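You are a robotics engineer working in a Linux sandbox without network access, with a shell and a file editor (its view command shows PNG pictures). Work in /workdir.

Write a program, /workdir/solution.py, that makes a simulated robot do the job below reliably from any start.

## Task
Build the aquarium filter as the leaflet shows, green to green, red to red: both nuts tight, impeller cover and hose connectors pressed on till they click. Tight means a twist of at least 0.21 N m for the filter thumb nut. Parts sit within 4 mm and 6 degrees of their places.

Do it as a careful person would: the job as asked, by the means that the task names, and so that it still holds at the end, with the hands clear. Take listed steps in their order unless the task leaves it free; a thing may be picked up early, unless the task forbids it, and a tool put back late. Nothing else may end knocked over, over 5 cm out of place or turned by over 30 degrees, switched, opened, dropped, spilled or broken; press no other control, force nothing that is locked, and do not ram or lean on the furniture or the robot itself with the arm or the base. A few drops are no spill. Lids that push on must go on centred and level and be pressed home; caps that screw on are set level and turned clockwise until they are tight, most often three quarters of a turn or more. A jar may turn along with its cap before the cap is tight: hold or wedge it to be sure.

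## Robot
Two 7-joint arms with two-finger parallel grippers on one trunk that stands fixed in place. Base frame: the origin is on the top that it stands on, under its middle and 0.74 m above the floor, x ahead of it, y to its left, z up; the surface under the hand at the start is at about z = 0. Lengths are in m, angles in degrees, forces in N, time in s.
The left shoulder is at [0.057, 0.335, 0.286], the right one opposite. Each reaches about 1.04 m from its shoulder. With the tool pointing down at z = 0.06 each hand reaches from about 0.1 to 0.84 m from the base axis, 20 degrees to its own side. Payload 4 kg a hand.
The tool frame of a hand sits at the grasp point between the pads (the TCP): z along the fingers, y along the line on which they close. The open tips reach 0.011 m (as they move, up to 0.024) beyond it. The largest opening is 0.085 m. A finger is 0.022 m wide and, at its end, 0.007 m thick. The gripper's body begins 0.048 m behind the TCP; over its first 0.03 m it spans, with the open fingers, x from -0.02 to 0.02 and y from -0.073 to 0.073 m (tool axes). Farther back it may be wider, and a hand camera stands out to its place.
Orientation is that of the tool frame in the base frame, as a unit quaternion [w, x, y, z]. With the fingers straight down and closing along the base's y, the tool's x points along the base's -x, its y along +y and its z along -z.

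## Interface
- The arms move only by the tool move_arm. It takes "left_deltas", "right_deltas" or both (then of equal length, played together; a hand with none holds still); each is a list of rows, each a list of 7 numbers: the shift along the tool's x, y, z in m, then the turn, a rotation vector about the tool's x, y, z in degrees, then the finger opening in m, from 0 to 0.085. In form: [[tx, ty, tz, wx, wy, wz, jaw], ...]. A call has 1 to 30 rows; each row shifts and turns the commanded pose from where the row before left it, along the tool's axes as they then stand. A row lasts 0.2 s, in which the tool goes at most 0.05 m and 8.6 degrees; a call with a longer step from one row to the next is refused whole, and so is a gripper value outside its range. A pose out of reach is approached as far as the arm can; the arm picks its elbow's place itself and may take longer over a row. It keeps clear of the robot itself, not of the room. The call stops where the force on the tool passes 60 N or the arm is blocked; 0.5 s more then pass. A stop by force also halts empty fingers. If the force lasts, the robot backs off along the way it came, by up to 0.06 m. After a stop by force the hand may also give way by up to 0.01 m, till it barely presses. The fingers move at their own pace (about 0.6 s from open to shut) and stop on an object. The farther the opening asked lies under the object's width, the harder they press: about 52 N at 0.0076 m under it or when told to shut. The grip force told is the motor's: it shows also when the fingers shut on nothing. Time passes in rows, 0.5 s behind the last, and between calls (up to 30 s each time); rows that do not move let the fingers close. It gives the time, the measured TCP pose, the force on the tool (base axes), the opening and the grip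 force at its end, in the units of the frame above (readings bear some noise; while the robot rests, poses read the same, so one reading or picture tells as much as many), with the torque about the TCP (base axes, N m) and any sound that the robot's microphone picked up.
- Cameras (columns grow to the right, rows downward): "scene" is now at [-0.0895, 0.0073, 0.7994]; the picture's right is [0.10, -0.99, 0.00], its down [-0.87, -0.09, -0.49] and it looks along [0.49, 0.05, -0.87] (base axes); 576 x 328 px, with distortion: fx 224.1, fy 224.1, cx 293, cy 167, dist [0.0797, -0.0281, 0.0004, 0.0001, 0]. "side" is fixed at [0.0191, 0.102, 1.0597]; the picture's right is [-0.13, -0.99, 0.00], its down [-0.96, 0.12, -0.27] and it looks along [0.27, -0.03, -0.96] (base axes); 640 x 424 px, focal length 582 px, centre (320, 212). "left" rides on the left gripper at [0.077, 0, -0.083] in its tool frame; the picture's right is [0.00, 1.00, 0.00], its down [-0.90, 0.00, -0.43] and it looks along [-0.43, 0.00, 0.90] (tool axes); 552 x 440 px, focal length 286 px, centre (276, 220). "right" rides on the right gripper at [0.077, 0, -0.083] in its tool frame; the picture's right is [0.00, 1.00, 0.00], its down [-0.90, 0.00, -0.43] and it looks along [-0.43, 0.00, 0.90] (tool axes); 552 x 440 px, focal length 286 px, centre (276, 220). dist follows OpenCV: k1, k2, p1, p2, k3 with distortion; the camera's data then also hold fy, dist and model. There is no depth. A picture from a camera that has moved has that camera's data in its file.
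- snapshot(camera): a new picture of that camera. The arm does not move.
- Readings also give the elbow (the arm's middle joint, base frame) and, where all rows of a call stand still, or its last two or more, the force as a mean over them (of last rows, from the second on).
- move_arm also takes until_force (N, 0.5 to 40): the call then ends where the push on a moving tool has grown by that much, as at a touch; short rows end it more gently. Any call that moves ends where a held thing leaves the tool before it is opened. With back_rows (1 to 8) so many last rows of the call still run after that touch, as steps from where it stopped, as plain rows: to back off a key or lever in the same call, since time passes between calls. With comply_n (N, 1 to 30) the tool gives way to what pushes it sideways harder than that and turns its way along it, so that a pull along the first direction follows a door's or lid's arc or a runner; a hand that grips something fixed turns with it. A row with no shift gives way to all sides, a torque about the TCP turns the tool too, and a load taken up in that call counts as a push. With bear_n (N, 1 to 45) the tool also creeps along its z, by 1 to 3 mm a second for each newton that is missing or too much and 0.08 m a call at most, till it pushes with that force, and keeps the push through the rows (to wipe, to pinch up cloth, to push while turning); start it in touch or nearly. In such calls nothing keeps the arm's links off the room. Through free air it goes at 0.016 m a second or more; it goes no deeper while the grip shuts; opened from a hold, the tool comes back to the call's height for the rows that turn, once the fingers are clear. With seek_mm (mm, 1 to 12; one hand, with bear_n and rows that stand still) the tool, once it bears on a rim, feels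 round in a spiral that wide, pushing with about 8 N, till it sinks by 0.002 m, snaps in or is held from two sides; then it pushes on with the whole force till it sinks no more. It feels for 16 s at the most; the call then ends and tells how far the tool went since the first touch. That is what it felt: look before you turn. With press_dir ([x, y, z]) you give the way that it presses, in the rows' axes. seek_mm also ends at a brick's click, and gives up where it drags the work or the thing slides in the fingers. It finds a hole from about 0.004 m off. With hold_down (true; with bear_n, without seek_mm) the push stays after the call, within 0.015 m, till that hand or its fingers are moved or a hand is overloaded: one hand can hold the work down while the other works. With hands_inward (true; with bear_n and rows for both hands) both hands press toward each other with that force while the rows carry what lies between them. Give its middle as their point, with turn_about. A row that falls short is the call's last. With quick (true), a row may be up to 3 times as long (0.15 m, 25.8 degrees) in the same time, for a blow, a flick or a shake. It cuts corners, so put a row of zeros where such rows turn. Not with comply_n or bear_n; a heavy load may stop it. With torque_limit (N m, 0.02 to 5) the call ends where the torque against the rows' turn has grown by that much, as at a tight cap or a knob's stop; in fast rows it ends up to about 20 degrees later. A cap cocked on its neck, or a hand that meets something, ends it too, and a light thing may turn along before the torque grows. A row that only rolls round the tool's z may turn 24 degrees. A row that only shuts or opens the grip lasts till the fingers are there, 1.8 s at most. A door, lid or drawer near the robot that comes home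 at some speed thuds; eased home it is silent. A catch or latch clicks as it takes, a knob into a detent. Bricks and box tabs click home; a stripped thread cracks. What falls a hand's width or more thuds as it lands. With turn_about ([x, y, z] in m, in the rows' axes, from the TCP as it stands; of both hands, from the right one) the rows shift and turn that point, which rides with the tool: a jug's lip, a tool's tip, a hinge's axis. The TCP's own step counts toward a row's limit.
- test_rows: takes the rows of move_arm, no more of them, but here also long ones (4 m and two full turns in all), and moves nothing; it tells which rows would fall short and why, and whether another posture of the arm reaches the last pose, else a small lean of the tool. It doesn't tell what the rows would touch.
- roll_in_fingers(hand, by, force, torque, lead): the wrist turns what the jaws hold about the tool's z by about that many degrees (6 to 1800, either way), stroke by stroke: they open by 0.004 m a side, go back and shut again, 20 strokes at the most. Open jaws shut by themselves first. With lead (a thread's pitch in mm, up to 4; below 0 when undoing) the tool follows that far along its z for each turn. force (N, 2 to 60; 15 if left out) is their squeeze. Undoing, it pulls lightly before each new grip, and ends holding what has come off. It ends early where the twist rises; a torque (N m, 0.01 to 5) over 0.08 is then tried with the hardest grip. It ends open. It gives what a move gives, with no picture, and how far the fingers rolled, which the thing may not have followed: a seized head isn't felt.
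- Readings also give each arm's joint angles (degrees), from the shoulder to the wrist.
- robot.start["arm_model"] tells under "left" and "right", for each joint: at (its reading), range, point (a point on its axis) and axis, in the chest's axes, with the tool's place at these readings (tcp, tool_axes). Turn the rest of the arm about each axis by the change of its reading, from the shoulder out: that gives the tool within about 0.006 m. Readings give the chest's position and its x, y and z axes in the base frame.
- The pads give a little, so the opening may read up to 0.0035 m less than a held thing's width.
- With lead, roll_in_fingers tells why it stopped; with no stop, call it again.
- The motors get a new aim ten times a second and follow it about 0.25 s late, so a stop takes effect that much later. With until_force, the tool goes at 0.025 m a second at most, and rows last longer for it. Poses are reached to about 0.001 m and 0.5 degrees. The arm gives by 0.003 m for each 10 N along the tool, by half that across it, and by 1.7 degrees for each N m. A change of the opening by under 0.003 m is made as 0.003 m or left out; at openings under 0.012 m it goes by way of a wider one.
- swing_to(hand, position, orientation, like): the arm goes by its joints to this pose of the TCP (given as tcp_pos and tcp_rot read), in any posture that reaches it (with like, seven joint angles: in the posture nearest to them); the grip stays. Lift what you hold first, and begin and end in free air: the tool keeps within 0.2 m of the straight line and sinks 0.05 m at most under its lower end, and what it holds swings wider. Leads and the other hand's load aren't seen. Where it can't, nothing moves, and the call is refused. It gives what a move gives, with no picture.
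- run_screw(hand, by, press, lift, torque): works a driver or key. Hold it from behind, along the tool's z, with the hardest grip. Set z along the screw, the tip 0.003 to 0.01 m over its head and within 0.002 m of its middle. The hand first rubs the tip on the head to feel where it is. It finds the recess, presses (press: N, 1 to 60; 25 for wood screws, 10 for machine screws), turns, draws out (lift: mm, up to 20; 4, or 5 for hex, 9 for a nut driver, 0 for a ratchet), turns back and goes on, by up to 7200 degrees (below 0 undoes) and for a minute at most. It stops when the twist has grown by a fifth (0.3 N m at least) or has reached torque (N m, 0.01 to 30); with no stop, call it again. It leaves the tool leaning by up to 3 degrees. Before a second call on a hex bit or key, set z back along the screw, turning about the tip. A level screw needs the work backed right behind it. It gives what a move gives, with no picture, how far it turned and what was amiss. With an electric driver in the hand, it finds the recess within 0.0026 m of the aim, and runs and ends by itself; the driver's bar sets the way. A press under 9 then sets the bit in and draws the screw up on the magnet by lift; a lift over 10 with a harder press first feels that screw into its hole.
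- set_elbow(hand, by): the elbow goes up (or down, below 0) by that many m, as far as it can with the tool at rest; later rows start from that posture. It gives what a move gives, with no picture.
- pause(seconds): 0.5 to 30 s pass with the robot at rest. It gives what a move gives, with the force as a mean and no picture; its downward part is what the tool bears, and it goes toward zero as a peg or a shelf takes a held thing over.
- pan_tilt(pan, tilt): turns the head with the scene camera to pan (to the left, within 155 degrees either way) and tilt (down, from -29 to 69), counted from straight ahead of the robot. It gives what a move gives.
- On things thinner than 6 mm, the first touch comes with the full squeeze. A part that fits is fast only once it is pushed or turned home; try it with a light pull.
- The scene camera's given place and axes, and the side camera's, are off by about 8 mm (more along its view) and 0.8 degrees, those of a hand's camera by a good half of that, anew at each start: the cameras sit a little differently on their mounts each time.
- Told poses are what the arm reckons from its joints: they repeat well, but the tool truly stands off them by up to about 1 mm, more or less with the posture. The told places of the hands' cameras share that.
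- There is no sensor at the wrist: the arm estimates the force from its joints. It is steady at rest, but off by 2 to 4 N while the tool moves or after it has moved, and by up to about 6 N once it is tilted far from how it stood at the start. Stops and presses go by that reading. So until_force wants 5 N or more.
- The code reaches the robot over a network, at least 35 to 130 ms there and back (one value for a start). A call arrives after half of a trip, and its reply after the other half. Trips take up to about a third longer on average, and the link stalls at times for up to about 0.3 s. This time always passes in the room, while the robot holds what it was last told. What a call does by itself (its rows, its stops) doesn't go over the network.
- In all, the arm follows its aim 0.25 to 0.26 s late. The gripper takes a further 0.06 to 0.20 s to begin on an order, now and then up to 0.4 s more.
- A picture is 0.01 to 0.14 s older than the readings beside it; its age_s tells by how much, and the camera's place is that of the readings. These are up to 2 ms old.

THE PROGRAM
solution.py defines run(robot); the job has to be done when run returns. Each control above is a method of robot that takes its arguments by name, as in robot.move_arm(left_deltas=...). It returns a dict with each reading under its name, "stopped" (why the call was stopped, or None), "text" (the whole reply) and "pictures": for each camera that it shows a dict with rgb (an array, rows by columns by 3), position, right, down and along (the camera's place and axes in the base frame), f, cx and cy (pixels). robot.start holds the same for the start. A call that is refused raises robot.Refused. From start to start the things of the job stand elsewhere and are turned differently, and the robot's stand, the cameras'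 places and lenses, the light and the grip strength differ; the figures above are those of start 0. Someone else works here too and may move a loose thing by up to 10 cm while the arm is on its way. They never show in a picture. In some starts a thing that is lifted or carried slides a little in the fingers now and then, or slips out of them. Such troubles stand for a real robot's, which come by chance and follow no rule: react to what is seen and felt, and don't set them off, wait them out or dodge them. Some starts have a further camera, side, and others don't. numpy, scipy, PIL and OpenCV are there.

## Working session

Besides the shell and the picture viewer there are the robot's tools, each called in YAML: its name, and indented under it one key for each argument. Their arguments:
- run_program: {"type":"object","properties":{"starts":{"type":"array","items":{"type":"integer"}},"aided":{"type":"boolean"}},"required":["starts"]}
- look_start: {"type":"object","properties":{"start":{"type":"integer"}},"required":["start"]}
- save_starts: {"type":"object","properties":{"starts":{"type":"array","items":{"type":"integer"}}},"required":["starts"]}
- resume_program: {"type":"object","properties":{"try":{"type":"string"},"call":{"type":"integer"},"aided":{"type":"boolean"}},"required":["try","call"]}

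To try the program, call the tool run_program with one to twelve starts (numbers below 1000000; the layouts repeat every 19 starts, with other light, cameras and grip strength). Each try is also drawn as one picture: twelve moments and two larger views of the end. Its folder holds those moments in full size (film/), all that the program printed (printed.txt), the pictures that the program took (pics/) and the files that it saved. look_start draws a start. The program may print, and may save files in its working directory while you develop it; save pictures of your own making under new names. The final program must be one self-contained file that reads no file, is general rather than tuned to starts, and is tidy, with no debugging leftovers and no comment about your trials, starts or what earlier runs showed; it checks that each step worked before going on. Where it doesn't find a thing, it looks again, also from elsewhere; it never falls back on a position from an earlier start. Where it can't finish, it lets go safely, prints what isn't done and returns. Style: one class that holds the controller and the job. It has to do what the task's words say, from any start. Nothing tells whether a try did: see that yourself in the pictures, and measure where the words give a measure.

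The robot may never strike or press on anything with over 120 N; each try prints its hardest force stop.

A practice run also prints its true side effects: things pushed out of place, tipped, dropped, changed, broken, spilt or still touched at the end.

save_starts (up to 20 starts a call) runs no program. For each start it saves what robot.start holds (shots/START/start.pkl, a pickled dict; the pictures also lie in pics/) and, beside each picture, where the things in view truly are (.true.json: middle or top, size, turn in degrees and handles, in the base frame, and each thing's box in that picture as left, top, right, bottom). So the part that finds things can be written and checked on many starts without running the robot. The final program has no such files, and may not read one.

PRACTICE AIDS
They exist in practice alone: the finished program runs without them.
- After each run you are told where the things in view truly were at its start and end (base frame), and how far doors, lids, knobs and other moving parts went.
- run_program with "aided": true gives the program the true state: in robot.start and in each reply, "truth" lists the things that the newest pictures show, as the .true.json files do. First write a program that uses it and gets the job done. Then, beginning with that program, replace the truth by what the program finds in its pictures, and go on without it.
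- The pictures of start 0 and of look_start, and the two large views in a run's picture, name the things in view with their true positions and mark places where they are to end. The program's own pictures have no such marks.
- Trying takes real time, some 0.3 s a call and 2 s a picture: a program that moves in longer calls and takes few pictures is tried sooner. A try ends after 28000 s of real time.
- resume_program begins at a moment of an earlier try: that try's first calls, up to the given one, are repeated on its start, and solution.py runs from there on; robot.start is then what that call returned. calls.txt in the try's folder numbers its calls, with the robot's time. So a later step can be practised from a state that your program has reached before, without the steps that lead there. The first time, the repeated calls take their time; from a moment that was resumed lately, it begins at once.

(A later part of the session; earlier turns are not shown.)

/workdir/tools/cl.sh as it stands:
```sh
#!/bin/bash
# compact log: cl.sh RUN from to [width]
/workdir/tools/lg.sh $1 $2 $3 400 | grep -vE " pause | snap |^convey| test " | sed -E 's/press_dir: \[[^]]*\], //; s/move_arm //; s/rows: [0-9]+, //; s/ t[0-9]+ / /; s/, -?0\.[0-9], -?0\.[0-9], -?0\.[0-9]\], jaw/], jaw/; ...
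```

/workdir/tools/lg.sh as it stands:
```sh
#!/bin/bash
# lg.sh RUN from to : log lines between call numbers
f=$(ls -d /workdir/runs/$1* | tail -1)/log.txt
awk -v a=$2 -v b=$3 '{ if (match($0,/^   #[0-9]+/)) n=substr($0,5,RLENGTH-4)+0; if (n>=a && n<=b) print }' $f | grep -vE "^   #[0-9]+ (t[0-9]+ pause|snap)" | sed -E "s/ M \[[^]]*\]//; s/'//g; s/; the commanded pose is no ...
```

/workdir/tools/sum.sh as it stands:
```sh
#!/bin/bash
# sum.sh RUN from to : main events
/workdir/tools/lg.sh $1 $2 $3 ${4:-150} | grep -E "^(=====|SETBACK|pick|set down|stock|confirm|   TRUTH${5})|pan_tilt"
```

```bash
cd /workdir && for r in 177 180 186 198; do grep -B1 "^SETBACK.*grid is not where" runs/032_start$r/log.txt | grep -E "^(track|SETB)" | sed -E 's/\([^)]*\)//; s/the grid is not.*//' | paste - - | cut -c1-170 | sed "s/^/$r /"; done; echo; tools/sum.sh 032_start185 162 775 200 "|load|DROP" | cut -c1-170 | head -50
```

```text
177 track grid score 0.41 fill 0.75 n 32  [247.7 317.8 5.1 yaw -102.4 tilt 1.4] ERR 5.7 -0.8 0.1 tilt 1/2 BAD 	SETBACK #134 
177 track grid score 0.27 fill 0.02 n 116  [249.0 -410.4 -0.1 yaw -149.7 tilt 0.0] ERR -42.0 -24.4 42.9 tilt 0/90 BAD 	SETBACK #239 
177 track grid score 0.30 fill 0.28 n 115  [228.0 -420.8 2.0 yaw -82.4 tilt 88.7] ERR 44.1 -43.5 1.0 tilt 89/90 BAD 	SETBACK #311 
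177 track grid score 0.40 fill 0.89 n 103  [517.0 -382.1 0.3 yaw 120.5 tilt 0.0] ERR 21.0 -42.0 43.3 tilt 0/90 BAD 	SETBACK #412 
180 track grid score 0.66 fill 0.43 n 27  [225.1 222.8 4.8 yaw -69.0 tilt 0.8] ERR -0.5 1.7 -0.2 tilt 1/2 	SETBACK #200 
180 track grid score 0.33 fill 0.02 n 102  [370.6 247.6 0.0 yaw -119.2 tilt 0.0] ERR -22.4 -42.4 43.0 tilt 0/90 BAD 	SETBACK #360 
180 track grid score 0.42 fill 0.89 n 103  [394.4 158.3 -0.2 yaw 179.8 tilt 0.0] ERR 44.4 -1.7 42.8 tilt 0/90 BAD 	SETBACK #542 
180 track grid score 0.39 fill 0.82 n 105  [351.6 105.8 -0.2 yaw 60.2 tilt 0.0] ERR -14.4 -41.2 42.8 tilt 0/90 BAD 	SETBACK #687 
180 track grid score 0.37 fill 0.88 n 104  [433.2 -405.4 -0.4 yaw 90.1 tilt 0.0] ERR 2.2 -45.4 42.6 tilt 0/90 BAD 	SETBACK #754 
186 track grid score 0.35 fill 0.94 n 109  [469.0 423.5 0.7 yaw -49.0 tilt 25.3] ERR -15.4 17.0 39.4 tilt 25/90 BAD 	SETBACK #200 
186 track grid score 0.32 fill 0.33 n 102  [499.8 468.5 0.1 yaw -120.1 tilt 0.0] ERR -14.2 -36.5 43.1 tilt 0/90 BAD 	SETBACK #347 
198 track grid score 0.40 fill 0.19 n 83  [238.5 189.1 5.0 yaw -83.3 tilt 4.8] ERR -2.7 48.8 -0.1 tilt 5/4 BAD 	SETBACK #250 

SETBACK #162 the held thing left the tool
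   TRUTH #164 filter grid now [0.285, 0.001, 0.071] 0.0 90 was [0.36, 0.214, 0.05]
stock 11s grid [343.7 255.9 5.0 yaw -66.6 tilt 1.9] ERR 1.1 2.3 -0.0 tilt 2/2;
stock 6s grid [342.7 256.1 5.0 yaw -68.1 tilt 0.2] ERR 0.8 0.9 0.0 tilt 0/2;
pick grid right lean 15 fits cost 10.9 cpu 68
load grid score 0.86 fill 0.84 n 48 tries 1 change (0.28 0.02 -0.14 | -0.03 -2.80 -0.02) ERR 0.4 0.3 0.7 tilt 3/2
load grid score 0.87 fill 0.96 n 101 tries 1 change (-0.01 -0.00 -0.16 | -0.09 0.36 0.04) ERR -0.1 1.2 0.6 tilt 0/1
load grid score 0.82 fill 0.98 n 102 tries 1 change (-0.00 0.02 -0.07 | 0.00 0.05 0.02) ERR 0.3 1.3 1.1 tilt 0/0
SETBACK #308 the grid catches
load grid score 0.87 fill 0.96 n 103 tries 1 change (-1.08 -0.03 3.47 | 0.06 -0.16 -0.07) ERR 0.2 1.4 1.1 tilt 0/0
load grid score 0.86 fill 0.99 n 103 tries 1 change (0.00 -0.02 -0.04 | 0.00 -0.00 -0.03) ERR -0.4 0.7 0.8 tilt 0/0
SETBACK #489 the grid catches
load grid score 0.92 fill 0.97 n 101 tries 1 change (0.19 0.01 0.16 | 0.01 -2.48 0.23) ERR 0.1 0.5 0.7 tilt 2/2
load grid score 0.95 fill 0.97 n 101 tries 1 change (0.01 -0.01 -0.00 | 0.06 -0.01 0.00) ERR 0.4 -0.2 0.2 tilt 0/0
SETBACK #600 the grid catches
set down [284.1 -470.4 0.3 yaw -7.2 tilt 5.3] anywhere
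load grid score 0.92 fill 0.90 n 103 tries 1 change (-0.85 0.02 2.77 | -0.04 0.91 -0.21) ERR 1.3 0.4 0.8 tilt 4/4
   TRUTH #611 filter grid now [0.234, -0.463, 0.002] -7.0 90 was [0.285, 0.001, 0.071]
   TRUTH #611 filter grid now [0.277, 0.004, 0.025] 0.0 90 was [0.234, -0.463, 0.002]
pick grid right lean 15 fits cost 3.2 cpu 75
SETBACK #621 the grid is not where it was
stock 5s grid [190.3 -458.0 2.0 yaw -28.0 tilt 89.3] ERR 0.9 -0.7 0.6 tilt 89/90;
stock 4s grid [190.5 -458.0 2.0 yaw -18.5 tilt 89.4] ERR 1.1 -0.7 0.5 tilt 89/90;
pick grid right lean 30 fits cost 7.1 cpu 85
load grid score 0.77 fill 0.78 n 120 tries 1 change (-1.81 -0.15 1.19 | -0.31 1.42 0.87) ERR 2.3 -0.3 0.2 tilt 90/90
load grid score 0.87 fill 0.72 n 120 tries 1 change (0.60 -0.10 0.88 | -0.04 -0.66 -0.02) ERR 0.5 -0.4 0.5 tilt 1/179
load grid score 0.86 fill 0.84 n 120 tries 1 change (0.03 -0.09 0.03 | -0.06 -0.11 -0.05) ERR -0.2 0.2 0.6 tilt 0/180
SETBACK #769 the grid catches
set down [547.7 345.5 2.1 yaw -160.9 tilt 89.7] anywhere
```

```bash
cd /workdir && tools/cl.sh 032_start198 574 580 230 | grep -v "^at"; echo; tools/cl.sh 032_start177 638 642 230 | grep -v "^at"; echo; tools/cl.sh 032_start180 233 237 230 | grep -v "^at"; echo; tools/cl.sh 032_start177 868 884 170 | grep -v "^at" | grep -E "^(load|track|pick)"; tools/cl.sh 032_start177 882 979 170 | grep -A1 "u5\|u6" | grep "^at" | sed -E 's/at \(([^|]*) \|.*/\1/' | awk '{printf "(%.1f %.1f %.1f)",$1,$2,$3}'; echo;  tools/cl.sh 032_start177 980 1050 170 | grep -E "^(load|track|pick|TRUTH|SETB)"
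```

```text
#574 roll_in_fingers l {by: 1800 force: 15 torque: 0.3 lead: 2.0} -> [200.2 -246.1 135.6] F [-1.0 1.3 1.8] gap 40.3 0N STOP fingers rolled: 450.0 | strokes: 5 | stopped: the twist at the wrist rose to the torque asked for {fingers
#575 l {[0.4 0.1 1.0] jaw: 40.3} -> [199.7 -246.9 134.5] F [-0.3 2.5 0.5] gap 40.3 0N   
TRUTH #576 filter thumb nut now [0.2 -0.246 0.115] 11.0 0 was [0.338 -0.263 0.009]
#576 l {[0.0 0.0 0.0] jaw: 47.3} -> [200.3 -246.3 134.3] F [-0.2 0.4 0.8] gap 47.1 0N   
#577 l {[0.0 0.1 -30.0] jaw: 47.3} -> [199.5 -246.5 164.3] F [-0.1 0.3 0.5] gap 47.1 0N   
#578 l {[0.0 0.1 -30.0] jaw: 85.0} -> [200.1 -246.8 178.2] F [1.1 0.8 1.5] gap 85.1 0N  left hand out of reach approached as far as the arm can: row 1 (row 1: the arm would meet the other arm; short by 0.016 m and 0.0 degrees) 
#579 l {[-0.1 0.7 -16.4] jaw: 85.0} -> [200.1 -246.7 178.0] F [1.1 0.6 1.7] gap 85.1 0N  left hand out of reach approached as far as the arm can: row 1 (row 1: the arm would meet the other arm; short by 0.016 m and 0.0 degrees) 
SETBACK #579 the hand fell short

#638 l {u9 [1.3 0.4 79.3] jaw: 58.7} -> [307.7 61.6 89.9] F [-0.1 1.2 1.2] gap 58.8 6N   
#639 l {u9 [0.0 0.0 0.7] jaw: 58.7} -> [307.6 61.7 89.9] F [-0.2 1.3 1.2] gap 58.8 5N   
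#640 l {u9 [0.0 0.0 0.7] jaw: 58.7} -> [307.4 61.7 88.8] F [0.0 1.2 1.5] gap 58.8 5N   
#641 l {u6 [0.1 0.0 6.6] jaw: 58.7} -> [308.1 61.9 84.6] F [0.1 2.2 6.6] gap 59.1 7N   
SETBACK #641 the hand fell short

track grid score 0.67 fill 0.99 n 99 (-0.48 11.08 0.07 | -0.00 -0.03 -0.07) [325.8 307.2 0.1 yaw -67.3 tilt 0.0] ERR 4.8 3.2 5.1 tilt 0/90 BAD 
#235 r {[-0.3 11.1 3.0] jaw: 85.0} -> [326.7 305.5 106.8] F [0.3 0.1 2.4] gap 85.1 0N   
#236 r {u8 [-5.7 0.0 21.2] jaw: 85.0} -> [326.1 307.1 91.9] F [-1.2 -1.4 6.2] gap 85.7 0N   
SETBACK #236 the hand fell short

load red connector score 0.61 fill 0.79 n 66 tries 1 change (-0.05 -0.02 -0.61 | 0.05 0.10 -0.00) ERR 0.2 -0.2 -0.4 tilt 0/0
load red connector score 0.42 fill 0.87 n 67 tries 2 change (-0.53 0.06 0.26 | 0.10 1.56 -0.02) ERR -0.2 0.5 -0.6 tilt 2/0
track case score 0.73 fill 0.99 n 302 (-1.11 -0.17 -0.40 | -0.00 0.01 0.04) [297.6 -16.2 -0.4 yaw -96.9 tilt 0.2] ERR -0.3 -0.1 -0.4 tilt 0/0 
load red connector score 0.42 fill 0.90 n 66 tries 2 change (-0.19 0.12 -0.20 | -0.09 0.56 0.00) ERR 0.3 0.2 0.4 tilt 1/0
track case score 0.74 fill 0.99 n 252 (0.06 -0.01 -0.08 | 0.01 0.00 -0.03) [297.6 -16.3 -0.1 yaw -96.9 tilt 0.1] ERR -0.3 -0.2 -0.1 tilt 0/0 
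(0.1 0.2 11.6)
load red connector score 0.52 fill 0.90 n 67 tries 2 change (-0.56 -0.21 -0.79 | -0.07 1.92 0.01) ERR 0.4 0.6 1.6 tilt 2/1
track case score 0.69 fill 0.99 n 530 (0.04 0.84 0.28 | 0.19 0.03 -0.05) [298.4 -16.4 0.3 yaw -97.0 tilt 0.2] ERR 0.3 -0.3 0.3 tilt 0/0 
load red connector score 0.44 fill 0.89 n 67 tries 2 change (0.34 0.06 0.29 | 0.04 -1.05 -0.00) ERR 0.5 0.6 1.2 tilt 1/2
track case score 0.71 fill 0.97 n 452 (-0.02 -0.04 0.08 | 0.15 0.02 0.04) [298.4 -16.4 0.1 yaw -96.9 tilt 0.3] ERR 0.1 -0.3 0.1 tilt 0/0 
TRUTH #1032 red hose connector now [0.291 -0.073 0.13] 122.0 0 was [0.37 -0.381 0.024]
pick green connector right lean 120 w24 cost 1.0 cpu 189
track green connector score 0.75 fill 0.81 n 93 (-0.10 0.25 -1.53 | 0.55 -1.06 -0.10) [342.2 -258.2 16.0 yaw -159.7 tilt 101.9] ERR 1.2 -0.4 0.1 tilt 102/101 
track green connector score 0.69 fill 0.66 n 108 (0.65 0.35 -0.11 | 0.01 -0.79 -0.00) [342.1 -257.9 16.4 yaw -159.7 tilt 102.6] ERR 1.1 -0.1 0.2 tilt 103/101 
load green connector score 0.77 fill 0.49 n 88 tries 1 change (-0.35 0.00 -1.24 | 0.02 -0.11 0.11) ERR 0.9 0.7 0.8 tilt 102/101
SETBACK #1049 the held thing left the tool
TRUTH #1051 green hose connector now [0.36 -0.258 0.011] 145.0 101 was [0.319 -0.266 0.011]
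```

```bash
cd /workdir && wc -l src/* && cat src/i_job*
```

```text
Run 021 (aided 103,106,108,99,95,97): 5/6 finished; 106 (layout 11, impeller by mast) fingers missed 9x. tools/ov.sh 021 = overview.
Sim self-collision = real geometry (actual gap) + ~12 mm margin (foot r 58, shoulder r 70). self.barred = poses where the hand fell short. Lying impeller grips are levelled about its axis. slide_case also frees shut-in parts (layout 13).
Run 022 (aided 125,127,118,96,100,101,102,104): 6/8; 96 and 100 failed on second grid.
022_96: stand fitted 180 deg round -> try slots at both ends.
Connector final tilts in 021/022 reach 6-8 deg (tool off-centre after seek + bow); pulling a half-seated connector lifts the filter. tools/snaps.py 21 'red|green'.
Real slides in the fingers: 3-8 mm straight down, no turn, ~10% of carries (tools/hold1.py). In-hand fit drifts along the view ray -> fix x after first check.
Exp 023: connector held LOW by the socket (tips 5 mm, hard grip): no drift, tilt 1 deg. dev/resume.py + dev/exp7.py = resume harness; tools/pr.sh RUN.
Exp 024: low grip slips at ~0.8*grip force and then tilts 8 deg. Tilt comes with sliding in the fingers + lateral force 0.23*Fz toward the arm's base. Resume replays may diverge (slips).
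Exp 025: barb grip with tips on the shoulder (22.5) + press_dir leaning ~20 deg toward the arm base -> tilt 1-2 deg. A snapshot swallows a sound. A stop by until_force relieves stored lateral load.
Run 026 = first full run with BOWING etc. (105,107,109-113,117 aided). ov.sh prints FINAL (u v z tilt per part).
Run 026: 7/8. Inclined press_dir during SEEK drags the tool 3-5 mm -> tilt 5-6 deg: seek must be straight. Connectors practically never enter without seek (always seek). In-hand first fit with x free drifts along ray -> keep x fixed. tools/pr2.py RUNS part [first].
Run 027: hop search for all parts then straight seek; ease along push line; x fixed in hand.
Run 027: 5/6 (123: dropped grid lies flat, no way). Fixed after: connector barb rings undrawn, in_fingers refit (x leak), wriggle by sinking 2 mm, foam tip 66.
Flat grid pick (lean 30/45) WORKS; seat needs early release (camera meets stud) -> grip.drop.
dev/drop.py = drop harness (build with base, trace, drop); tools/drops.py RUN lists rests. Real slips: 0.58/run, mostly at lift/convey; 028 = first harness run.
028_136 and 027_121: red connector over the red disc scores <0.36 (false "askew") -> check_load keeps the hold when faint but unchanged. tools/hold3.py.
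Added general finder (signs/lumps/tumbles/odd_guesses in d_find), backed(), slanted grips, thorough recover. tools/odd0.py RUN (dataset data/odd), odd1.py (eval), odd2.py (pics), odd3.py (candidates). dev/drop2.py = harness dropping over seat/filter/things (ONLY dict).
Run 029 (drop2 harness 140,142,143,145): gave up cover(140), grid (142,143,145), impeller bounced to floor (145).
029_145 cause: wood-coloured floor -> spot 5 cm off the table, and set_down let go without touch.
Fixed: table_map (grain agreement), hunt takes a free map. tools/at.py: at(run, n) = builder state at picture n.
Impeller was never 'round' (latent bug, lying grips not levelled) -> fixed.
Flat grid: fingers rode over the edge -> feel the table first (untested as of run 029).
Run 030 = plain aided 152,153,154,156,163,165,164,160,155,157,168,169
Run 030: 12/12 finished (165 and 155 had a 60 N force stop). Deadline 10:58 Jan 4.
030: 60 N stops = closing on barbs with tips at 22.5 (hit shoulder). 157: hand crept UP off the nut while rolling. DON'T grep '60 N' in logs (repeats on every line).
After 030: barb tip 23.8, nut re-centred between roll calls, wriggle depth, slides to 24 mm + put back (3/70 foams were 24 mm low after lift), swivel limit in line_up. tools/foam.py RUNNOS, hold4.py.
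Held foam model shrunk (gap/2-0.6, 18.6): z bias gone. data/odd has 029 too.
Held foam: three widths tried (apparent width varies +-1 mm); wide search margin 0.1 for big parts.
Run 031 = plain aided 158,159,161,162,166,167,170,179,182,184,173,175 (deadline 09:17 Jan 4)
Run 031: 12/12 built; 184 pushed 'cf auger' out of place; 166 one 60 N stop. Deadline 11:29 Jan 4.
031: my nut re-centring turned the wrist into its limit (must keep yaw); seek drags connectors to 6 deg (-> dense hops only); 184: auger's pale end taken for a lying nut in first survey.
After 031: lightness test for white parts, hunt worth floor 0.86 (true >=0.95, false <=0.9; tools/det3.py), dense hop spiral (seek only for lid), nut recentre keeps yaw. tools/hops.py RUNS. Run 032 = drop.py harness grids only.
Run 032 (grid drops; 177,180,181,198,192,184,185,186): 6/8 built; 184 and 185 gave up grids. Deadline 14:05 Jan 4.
   221 src/a_geometry.py
    77 src/b_models.py
   136 src/c_fit.py
   337 src/d_find.py
    67 src/e_arm.py
   249 src/f_parts.py
   289 src/g_builder.py
   173 src/h_seeing.py
   520 src/i_job.py
     4 src/z_run.py
  2073 total

    # ------------------------------------------------------------ choosing grips and places

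    def picks(self, part, frame, grips_to_try):
        """For each hand and grip, the easiest way to take a part that lies at this pose."""
        ways, level = [], turn(Z, heading(frame[2])) if part.sort.round and abs(frame[2, 2]) < 0.9 else LEVEL
        for hand, grip in itertools.product(HANDS, grips_to_try):
            frames = [frame @ twin for twin in part.sort.twins]
            tools = [frame @ grip.frame] if grip.rough else [twin @ level @ grip.frame for twin in frames]
            tools = [backed(tool, max(0, MM - lowest(gripper(grip.width), tool))) for tool in tools]
            for gap, tight in ((min(OPEN, grip.width + 0.018), 0), (min(OPEN, grip.width + 0.008), 4)):
                cost, k = self.easiest(hand, tools, gap, part)
                if k is not None:
                    cost += tight + grip.lean / 15 * grip.fits + 200 * grip.drop + 0.5 * (hand != self.hand)
                    ways.append(Record(cost=cost, part=part, hand=hand, grip=grip, gap=gap, twin=part.sort.twins[k],
                                       hold=inverse(tools[k]) @ frames[k], score=0, slid=0, sure=not grip.rough,
                                       entered=False, setbacks=0))
                    break
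        return sorted(ways, key=lambda way: way.cost)

    def placing(self, way, frames):
        """Cost and number of the pose at which a held part is easiest to let go."""
        tools = [frame @ inverse(way.hold) for frame in frames]
        return self.easiest(way.hand, tools, min(OPEN, way.grip.width + 0.007), way.part)

    def seating(self, way, seat):
        """Cost of putting a part in with this hold, and its seat turned the easiest way."""
        seats = [seat @ twin for twin in way.part.sort.upright]
        cost, k = self.placing(way, [self.filter.frame @ raised(turned, way.grip.drop or 0.002) for turned in seats])
        return (cost, seats[k]) if way.grip.fits and k is not None else (np.inf, None)

    def direct_way(self, part, frame, seat):
        """The easiest way to take a part so that it can go straight into the filter, if there is one."""
        ways = self.picks(part, frame, [grip for grip in part.sort.grips if grip.fits])
        costs = [way.cost + self.seating(way, seat)[0] for way in ways]
        return ways[np.argmin(costs)] if np.isfinite(costs).any() else None

    def free_spots(self, part):
        """Places on the table with room round them: the roomiest and nearest first, those close to the robot last."""
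        balls = np.r_[self.things(part), self.mast(), self.pedestals()]
        room = (cdist(self.spots, balls[::3, :2]) - balls[::3, 3]).min(1) - min(part.sort.size, 0.045)
        worth = (np.minimum(room, 0.08) - 0.1 * np.linalg.norm(self.spots - part.frame[:2, 3], axis=1)
                 + 0.4 * np.minimum(self.spots[:, 0], 0.24))
        chosen = []
        for k in np.argsort(-worth):
            if room[k] > 0.01 and all(np.linalg.norm(self.spots[k] - spot) > 0.05 for spot in chosen + self.shunned):
                chosen.append(self.spots[k])
        return chosen[:25]

    def roomy(self, part, frames):
        """Those of the poses at which a part keeps clear of everything else."""
        rooms = clearance(part.sort.form, frames, np.r_[self.things(part), self.mast(), self.pedestals()])
        return [frame for frame, room in zip(frames, rooms) if room > 0.008]

    def any_place(self):
        """A free pose on the table for the held part, lying as it lay when it was taken."""
        part, held = self.load.part, self.load.taken @ self.load.hold
        lie = pose(*-carry(held, part.sort.middle)[:2], -carry(held, part.sort.skin)[:, 2].min()) @ held
        for spot in self.free_spots(part):
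< truncated lines 136-287 >
...       short = self.height_over(seat) - (part.sort.entry - 0.003)
        if short > 0:
            self.wriggle(min(0.002, short + MM))
        part.rolled = 0

    def slide_in(self, seat):
        """Lowers a loose part to its seat, or as near to it as the hand can go."""
        part, drop = self.load.part, self.load.grip.drop
        for _ in range(3):
            if self.lower(seat, max(drop, 0.005), 0.003, 9) and self.height_over(seat) > max(drop, 0.005) + 0.003:
                self.wriggle()
        self.lower(seat, drop or -0.002, 0.0008, 6)
        self.expect(self.height_over(seat) < 0.3 * part.sort.entry, f'the {part.name} sticks')

    def press_home(self, seat):
        """Presses harder and harder, holding the part straight over its seat, till it clicks or is all the way down."""
        part = self.load.part
        self.lower(seat, -0.002, MM, 6)
        axis = self.over(seat, 0)[:2, 3]
        centre = axis + np.clip(self.tool()[:2, 3] - axis, -MM, MM)
        for force in (10, 15, 20, 25, 30, 35, 40, 45, 45):
            if not part.fast:
                self.bear(force, self.push_line(), np.clip(centre - self.tool()[:2, 3], -MM, MM))
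        part.fast |= self.height_over(seat) < 0.0015
        self.ease()
        self.expect(part.fast, f'the {part.name} does not click')

    def roll(self, by, torque):
        stopped = self.call('roll_in_fingers', hand=self.hand, by=by, force=15, torque=torque, lead=math.copysign(PITCH, by))
        self.aims[self.hand], self.jaw[self.hand] = self.tool(), self.felt('finger_gap')
        self.load.part.rolled += math.copysign(self.reading['fingers rolled'], by)
        return stopped

    def screw_tight(self, seat):
        """Keeps the fingers centred on the stud and turns the nut till it is tight. One that binds early is undone."""
        nut, grip = self.load.part, self.load.grip
        self.set_jaw(grip.width + 0.008)
        height, stopped = max(0, self.height_over(seat)), None
        self.load.hold = inverse(grip.frame)
        for _ in range(6):
            nut.frame = self.aim @ self.load.hold
            self.move(self.over(self.standing_in(nut, seat)[1], height * np.clip(1 - nut.rolled / THREAD, 0, 1) + MM))
            if stopped:
                break
            stopped = self.roll(1800, TIGHT)
        twisted = 'torque' in str(stopped)
        nut.fast = twisted and nut.rolled > 0.8 * THREAD
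        if not nut.fast:
            while twisted and nut.rolled > -180 and not self.roll(-900, 2 * TIGHT):
                pass
            self.set_jaw(grip.width - grip.squeeze)
            raise RuntimeError('the nut does not run down')

    def standing_in(self, part, seat):
        """How far a part's middle is from its place in the filter, and the seat turned as the part now stands."""
        sits = inverse(self.filter.frame) @ part.frame
        off = carry(sits, part.sort.middle) - carry(seat, part.sort.middle)
        return off, pose(*seat[:3, 3]) @ turn(Z, heading(sits[:3, 0]))

    def started(self, part, seat):
        """Whether a part that was let go already stands in the mouth of its seat."""
        off = self.standing_in(part, seat)[0]
        return math.hypot(*off[:2]) < 0.005 and off[2] < part.sort.entry - 0.0015 and abs(part.frame[2, 2]) > 0.98

    def confirm(self, part, seat, leeway):
        """Looks whether a loose part sits in its place, by the leeway too high at most."""
        view = self.look()
        self.track(self.filter, view, 0.002)
        found = in_seat(part.sort, self.filter.frame @ seat, self.sight(view, part))
        part.lost = found is None
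        self.expect(found, f'the {part.name} is not in its place')
        part.frame = found.frame
        off = self.standing_in(part, seat)[0]
        self.expect(math.hypot(*off[:2]) < 0.0035 and off[2] < leeway and angle(part.frame[:3, 2], Z) < 5,
                    f'the {part.name} is not home')

    # ------------------------------------------------------------ the job

    def cramp(self, frame):
        """How awkward it is to get a hand straight down to the seats of the round parts, with the case at this pose."""
        costs = []
        for name, x, z in LEAFLET:
            sort = KINDS[name]
            if sort.round:
                goals = [frame @ pose(x * MM, 0, z * MM) @ twin @ sort.grips[0].frame for twin in sort.upright]
                costs.append(min(self.easiest(hand, goals, OPEN / 2, self.filter)[0] for hand in HANDS))
        return max(costs)

    def slide_case(self, rank):
        """Slides the case a little way, once and while it is empty, to a pose that ranks lower; tells whether it did."""
        if self.slid or sum(part.name == 'grid' for part in self.parts) < 2:
            return False
        frames = [pose(*turn(Z, way)[:2, 0] * shift) @ self.filter.frame @ turn(Z, yaw)
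                  for way in ALL_ROUND for shift in (0.015, 0.04) for yaw in (0, -12, 12)]
        frames = [frame for frame in self.roomy(self.filter, frames) if rank(frame) < rank(self.filter.frame) - 0.005]
        ways = self.picks(self.filter, self.filter.frame, self.filter.sort.grips)
        for frame, way in itertools.product(sorted(frames, key=rank)[:8], ways):
            if self.placing(way, [frame])[0] < 6 and self.cramp(frame) < 6:
                self.grasp(way)
                self.move(at_height(frame @ inverse(way.hold), self.aim[2, 3]), 0.002)
                self.slid = True
                self.let_go()
                self.track(self.filter, self.look(), 0.003)
                return True
        return False

    def turn_head(self, part):
        """Turns the mast's plate off a part close by, if nothing stands in its sweep; tells whether it did."""
        (pan, tilt), place = self.reading['head pan, tilt'], part.frame[:2, 3]
        goal = float(np.clip(heading(place) - math.copysign(90, place[1]), -80, 80))
        if np.linalg.norm(place) > 0.16 or abs(goal - pan) < 10:
            return False
        sweep = np.concatenate([mast(turned) for turned in np.linspace(pan, goal, 10)])
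        sweep, things = sweep[abs(sweep[:, 2] - 0.1) < MM], self.things()
        if (cdist(things[:, :3], sweep[:, :3]) - sweep[:, 3]).min() < 0:
            return False
        self.call('pan_tilt', pan=goal, tilt=min(tilt, 60))
        return True

    def any_way(self, part, limit):
        """The easiest way to take a part just to move it, if there is one that costs less than the limit."""
        ways = self.picks(part, part.frame, part.sort.grips)
        if not ways or ways[0].cost > AWKWARD:
            ways += self.picks(part, part.frame, rough_grips(part))
        return min((way for way in ways if way.cost < limit), key=lambda way: way.cost, default=None)

    def move_aside(self, part, limit=np.inf):
        """Puts a part on another, free place; tells whether a hand could take it."""
        way = self.any_way(part, limit)
        if way:
            self.shunned.append(part.frame[:2, 3])
            self.pick(way)
            self.set_down()
        return bool(way)

    def blockers(self, part):
        """The fewest of a part's nearest neighbours that have to go before a hand can take it with ease."""
        parts = self.parts
        near = sorted((other for other in self.standing(part) if other.name not in ('case', 'stand', 'grid')),
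                      key=lambda other: apart(other, part))[:3]
        for group in [*([other] for other in near), near]:
            self.parts = [other for other in parts if all(other is not gone for gone in group)]
            way, self.parts = self.any_way(part, AWKWARD), parts
            if way:
                return group
        return []

    def make_way(self, part):
        """Frees a part that its grips hardly get at: from the mast's plate, by a rough grip, or from what stands by it."""
        def nearness(frame):
            return -min(0.09, apart(Record(sort=self.filter.sort, frame=frame), part))

        freed = (self.turn_head(part) or self.move_aside(part, AWKWARD) or any(map(self.move_aside, self.blockers(part)))
                 or self.slide_case(nearness) or self.move_aside(part))
        part.vague |= not freed
        self.expect(freed, f'no hand can take the {part.name}')

    def shut_in(self, part):
        """Whether no hand could take a part once the filter is closed."""
        closed = with_part(self.filter.sort, KINDS['lid'], pose(z=RIM))
        parts, self.parts = self.parts, [Record(sort=closed, frame=self.filter.frame, lost=False)]
        takeable = any(way.cost < AWKWARD for grip in part.sort.grips for way in self.picks(part, part.frame, [grip]))
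        self.parts = parts
        return not takeable

    def make_room(self):
        """Brings all seats of the case within the hands' reach, and the last parts away from close by it."""
        self.find(self.filter)
        if self.cramp(self.filter.frame) > 6:
            self.slide_case(self.cramp)
        for part in [part for part in self.parts if part.name in ('nut', 'red connector', 'green connector')]:
            for _ in range(4):
                if self.load:
                    self.set_down()
                self.find(part)
                if not self.shut_in(part):
                    break
                self.make_way(part)

    def fetch(self, part, seat):
        """Gets the part into a hand so that it can go in, by way of the table if need be; gives its turned seat."""
        for _ in range(7):
            self.find(self.filter)
            if self.load:
                turned = self.seating(self.load, seat)[1]
                if turned is not None:
                    return turned
                self.set_down(self.stopover([self.load], seat)[1])
            self.find(part)
            way = self.direct_way(part, part.frame, seat)
            if way and (way.cost < 2 * AWKWARD or part.name == 'grid'):
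                self.pick(way)
                continue
            ways = self.picks(part, part.frame, part.sort.grips)
            way, frame = self.stopover(ways, seat) if ways and ways[0].cost < 2 * AWKWARD else (None, None)
            if way:
                self.pick(way)
                self.set_down(frame)
            else:
                self.make_way(part)
        raise RuntimeError(f'the {part.name} cannot be taken so that it goes in')

    def bring(self, part, seat):
        """Has the part held in the mouth of its seat; gives the seat, turned to suit the hold."""
        if self.load and self.load.part is not part:
            self.set_down()
        self.find(self.filter)
        if not self.load:
            self.find(part)
            way = self.started(part, seat) and self.direct_way(part, part.frame, seat)
            if way:
                self.grasp(way)
                way.entered = True
                self.track(self.filter, self.look(), 0.002)
                return self.standing_in(part, seat)[1]
        seat = self.fetch(part, seat)
        self.line_up(seat)
        self.enter(seat)
        return seat

    def install(self, part, seat):
        """Puts a part in and checks it: by its click, by its twist, or by touch and sight."""
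        part.seat = seat
        if not part.fast:
            seat = self.bring(part, seat)
            finish = self.press_home if part.name in SNAP_ON else self.screw_tight if part.name == 'nut' else self.slide_in
            finish(seat)
            bottomed = self.height_over(seat) < 0.003 and self.felt('finger_force') > 10
            self.let_go()
            if not part.fast:
                self.confirm(part, seat, 0.007 if bottomed else 0.0035)
        off, turned = self.standing_in(part, seat)
        self.parts = [other for other in self.parts if other is not part]
        self.tried, self.barred, self.shunned = [], [], []
        self.filter.sort = with_part(self.filter.sort, part.sort, seat if part.fast else pose(*off[:2]) @ turned)

    def get_clear(self):
        """After a setback, sorts out what is still in the hand and backs off. What is held fast is let go."""
        self.call('pause', seconds=1.0)
        self.aims[self.hand] = self.tool()
        self.ease()
        load = self.held
        if load and not load.part.fast and not self.grasps():
            load.part.frame, load.part.lost, self.load = self.tool() @ load.hold, True, None
        elif load and load.entered:
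            load.entered = False
            if load.part.fast or self.glide(raised(self.aim, load.part.sort.entry + 0.01), 0.002, until_force=6):
                self.let_go()
        if not self.held:
            self.glide(at_height(self.aim, max(self.aim[2, 3], TRAVEL_HEIGHT)), 0.015)
            self.set_jaw(OPEN)

    def recover(self, thorough):
        """Gets clear, puts down a part whose hold is in doubt or keeps failing, and looks what has changed."""
        self.get_clear()
        if self.load:
            self.load.setbacks += 1
            if self.load.setbacks > 2 or not self.load.sure:
                self.set_down()
        elif thorough:
            for part in self.parts:
                part.lost |= part.seat is not None and not part.fast
            self.survey()
        elif self.cameras.keys() == set(HANDS):
            self.look_round(self.aim[:3, 3])
        for part in self.missing():
            self.find(part)

    def persist(self, step, *arguments, tries=TRIES):
        """Tries a step till it has worked; tells whether it did."""
        for attempt in range(tries):
            try:
                if self.setback:
                    self.recover(thorough=attempt % 4 == 3)
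                step(*arguments)
            except (RuntimeError, self.robot.Refused) as trouble:
                self.setback = trouble
            else:
                self.setback = None
                return True
        return False

    def get_ready(self):
        for self.hand in HANDS:
            self.glide(at_height(self.aim, SURVEY_HEIGHT))
        self.survey()

    def build(self):
        todo = list(LEAFLET)
        if self.persist(self.get_ready):
            self.persist(self.make_room, tries=4)
            for name, x, z in LEAFLET:
                part = min((part for part in self.parts if part.name == name), key=lambda part: part.lost)
                if not self.persist(self.install, part, pose(x * MM, 0, z * MM)):
                    break
                todo.pop(0)
        if todo:
            print(f'Stopped: {self.setback}. Not fitted: {", ".join(name for name, _, _ in todo)}.')
        self.finish()

    def finish(self):
        """Sets down what is still held and takes the hand away."""
        try:
            if self.load:
                self.get_clear()
            if self.load:
                self.set_down()
            self.glide(raised(self.aim, 0.08))
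        except (RuntimeError, self.robot.Refused) as trouble:
            print(f'The hand could not be cleared: {trouble}.')
```

```bash
cd /workdir && sed -n 52,215p src/i_job.py
```

```text
        rooms = clearance(part.sort.form, frames, np.r_[self.things(part), self.mast(), self.pedestals()])
        return [frame for frame, room in zip(frames, rooms) if room > 0.008]

    def any_place(self):
        """A free pose on the table for the held part, lying as it lay when it was taken."""
        part, held = self.load.part, self.load.taken @ self.load.hold
        lie = pose(*-carry(held, part.sort.middle)[:2], -carry(held, part.sort.skin)[:, 2].min()) @ held
        for spot in self.free_spots(part):
            frames = self.roomy(part, [pose(*spot) @ turn(Z, yaw) @ lie for yaw in ALL_ROUND])
            k = self.placing(self.load, [raised(frame, 0.01) for frame in frames])[1]
            if k is not None:
                return frames[k]
        raise RuntimeError(f'there is no place to set the {part.name} down')

    def stopover(self, ways, seat):
        """One of the ways, and a pose on the table from which the part can go in, or else can be stood up."""
        part, ways = ways[0].part, [way for way in ways if way.cost < ways[0].cost + 7]
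        righting = [grip for grip in part.sort.grips if points_down(grip.frame)]

        def laid(way, rest):
            level = turn(Z, 90 - heading(way.hold[1])) if part.sort.round else LEVEL
            tools = [rest @ twin @ level @ inverse(way.hold) for twin in part.sort.twins]
            return [tool @ way.hold for tool in tools if points_down(tool) and lowest(gripper(way.gap, True), tool) > 0][:1]

        def leads_on(frame):
            ways_up = self.picks(part, frame, righting) if frame[2, 2] < 0.9 else []
            return any(way.cost < 4 and laid(way, LEVEL) for way in ways_up) or self.direct_way(part, frame, seat)

        spots = self.free_spots(part)
        for rest in part.sort.rests[:1 if part.frame[2, 2] > 0.9 else None]:
            lies = [(way, lie) for way in ways for lie in laid(way, rest)][:4]
            for spot, (way, lie) in itertools.product(spots, lies):
                frames = self.roomy(part, [pose(*spot) @ turn(Z, yaw) @ lie for yaw in ALL_ROUND])
                for _ in range(1 if rest[2, 2] > 0.9 else 6):
                    cost, k = self.placing(way, [raised(frame, 0.003) for frame in frames])
                    if cost > 5:
                        break
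                    if leads_on(frames[k]):
                        return way, frames[k]
                    del frames[k]
        return None, None

    # ------------------------------------------------------------ taking and leaving

    def grasp(self, way):
        """Goes down to a part by sight and closes on it. For one that lies flat, the fingertips first feel for the table."""
        part, grip = way.part, way.grip
        part.frame = part.frame @ way.twin

        def goal(height):
            return backed(part.frame @ inverse(way.hold), height)

        self.jaw[way.hand] = way.gap
        self.travel(way.hand, goal(0))
        for height, shift in ((0.07, 0.003), (0.025, 0.0012)):
            self.move(goal(height))
            self.track(part, self.look(), shift)
        self.move(goal(0.022))
        met = self.feel(goal(0), 0.004, 8)
        part.lost = met and gap_between(self.tool(), goal(0))[0] > 0.003
        self.expect(not part.lost, f'the fingers met something over the {part.name}')
        if balls_on(part)[:, 2].max() < 0.01:
            self.feel(raised(self.aim, -0.01), MM, 6)
            way.hold = inverse(self.tool()) @ part.frame
        self.set_jaw(grip.width - grip.squeeze)
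        self.load, way.taken = way, self.aim
        self.expect(self.grasps(), f'the fingers missed the {part.name}')

    def pick(self, way):
        """Takes a part and lifts it. One that slides far in the fingers meanwhile is put back."""
        self.grasp(way)
        way.entered = bool(self.glide(raised(self.aim, 0.03), 0.005, until_force=7 if way.part.sort.round else 15))
        self.expect(not way.entered, f'the {way.part.name} does not come up')
        if way.sure:
            self.check_load(self.look())
        if way.slid > 0.013:
            self.glide(raised(self.aim, way.slid - 0.03), MM, until_force=6)
            self.let_go()
            raise RuntimeError(f'the {way.part.name} slides in the fingers')

    def let_go(self):
        """Opens the fingers just clear of the part and draws them up off it."""
        load, self.load = self.load, None
        load.part.frame = self.tool() @ load.hold
        self.set_jaw(max(self.felt('finger_gap'), load.grip.width) + 0.007)
        self.move(raised(self.aim, 0.03), 0.01)
        self.jaw[self.hand] = OPEN
        self.move(raised(self.aim, 0.03))

    def set_down(self, frame=None):
        """Puts the held part on the table, at a pose or on any free place. Where its hold is in doubt, the hand feels its way."""
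        load, frame = self.load, self.any_place() if frame is None else frame
        self.shunned.append(frame[:2, 3])
        self.travel(load.hand, frame @ inverse(load.hold))
        if load.sure:
            self.move(raised(frame, 0.04) @ inverse(load.hold))
            self.check_load(self.look())
            self.move(raised(frame, 0.005) @ inverse(load.hold), 0.01)
        depth = 0.009 if load.sure else lowest(gripper(self.felt('finger_gap')), self.aim) - 0.002
        self.glide(raised(self.aim, -depth), MM if load.sure else 0.003, until_force=6)
        self.let_go()
        load.part.frame, load.part.lost = frame, not load.sure
        self.find(load.part)

    # ------------------------------------------------------------ putting in

    def over(self, seat, height):
        """Tool pose that holds the part at a height over its seat."""
        return self.filter.frame @ raised(seat, height) @ inverse(self.load.hold)

    def height_over(self, seat):
        return (inverse(self.filter.frame @ seat) @ self.tool() @ self.load.hold)[2, 3]

    def line_up(self, seat):
        """Brings the part close over its seat, going by pictures that show both."""
        entry, planned = self.load.part.sort.entry, self.over(seat, 0)
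        self.travel(self.load.hand, planned)
        for height in (0.035, 0.009, 0.009, 0.009, 0.009):
            if gap_between(planned, self.over(seat, 0))[1] > 35:
                break
            self.move(self.over(seat, entry + height))
            view = self.look()
            self.check_load(view)
            self.track(self.filter, view, 0.002 if height > 0.01 else 0.001)
            shift, turned = gap_between(self.aim, self.over(seat, entry + height))
            if height < 0.01 and shift < 0.0015 and turned < 1.2:
                return self.move(self.over(seat, entry + 0.005))
        raise RuntimeError(f'the {self.load.part.name} does not keep still')

    def lower(self, seat, height, pace, force):
        """Lowers the part to a height over its seat, or till it meets something; tells whether it did."""
        way = self.height_over(seat) - height
        return way > 0 and self.feel(raised(self.aim, -way), pace, force)

    def wriggle(self, depth=0.002):
        """Feels for the way on where the part has caught on an edge, till it sinks by the depth; a soft one is taken out instead.

        Dragging swivels most parts in the fingers, so they are set down anew along a spiral, and only the lid is then dragged.
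        """
        part, caught, edge = self.load.part, self.aim, self.aim[2, 3]
        self.expect(part.sort.form is not FOAM, f'the {part.name} catches')
        for count in range(2, 50):
            aside = 0.36 * MM * math.sqrt(count) * turn(Z, 137.5 * count)[:2, 0]
            self.move(pose(*aside) @ at_height(caught, edge + 0.004))
            self.feel(raised(self.aim, -0.01), MM, 5)
            if self.tool()[2, 3] < edge - depth:
                return
            if part.name in SNAP_ON:
                edge = max(edge, self.tool()[2, 3])
        if part.name == 'lid':
            self.move(raised(caught, 0.002))
            self.bear(8, -Z, seek_mm=3.5)
            self.glide(raised(self.aim, -0.004), MM, until_force=5)
        self.expect(self.tool()[2, 3] < edge - depth, f'the {part.name} catches')

    def enter(self, seat):
        """Gets the part past the mouth of its seat."""
        part, self.load.entered = self.load.part, True
        self.lower(seat, part.sort.entry - 0.007, MM, 6)
        short = self.height_over(seat) - (part.sort.entry - 0.003)
        if short > 0:
            self.wriggle(min(0.002, short + MM))
        part.rolled = 0
```

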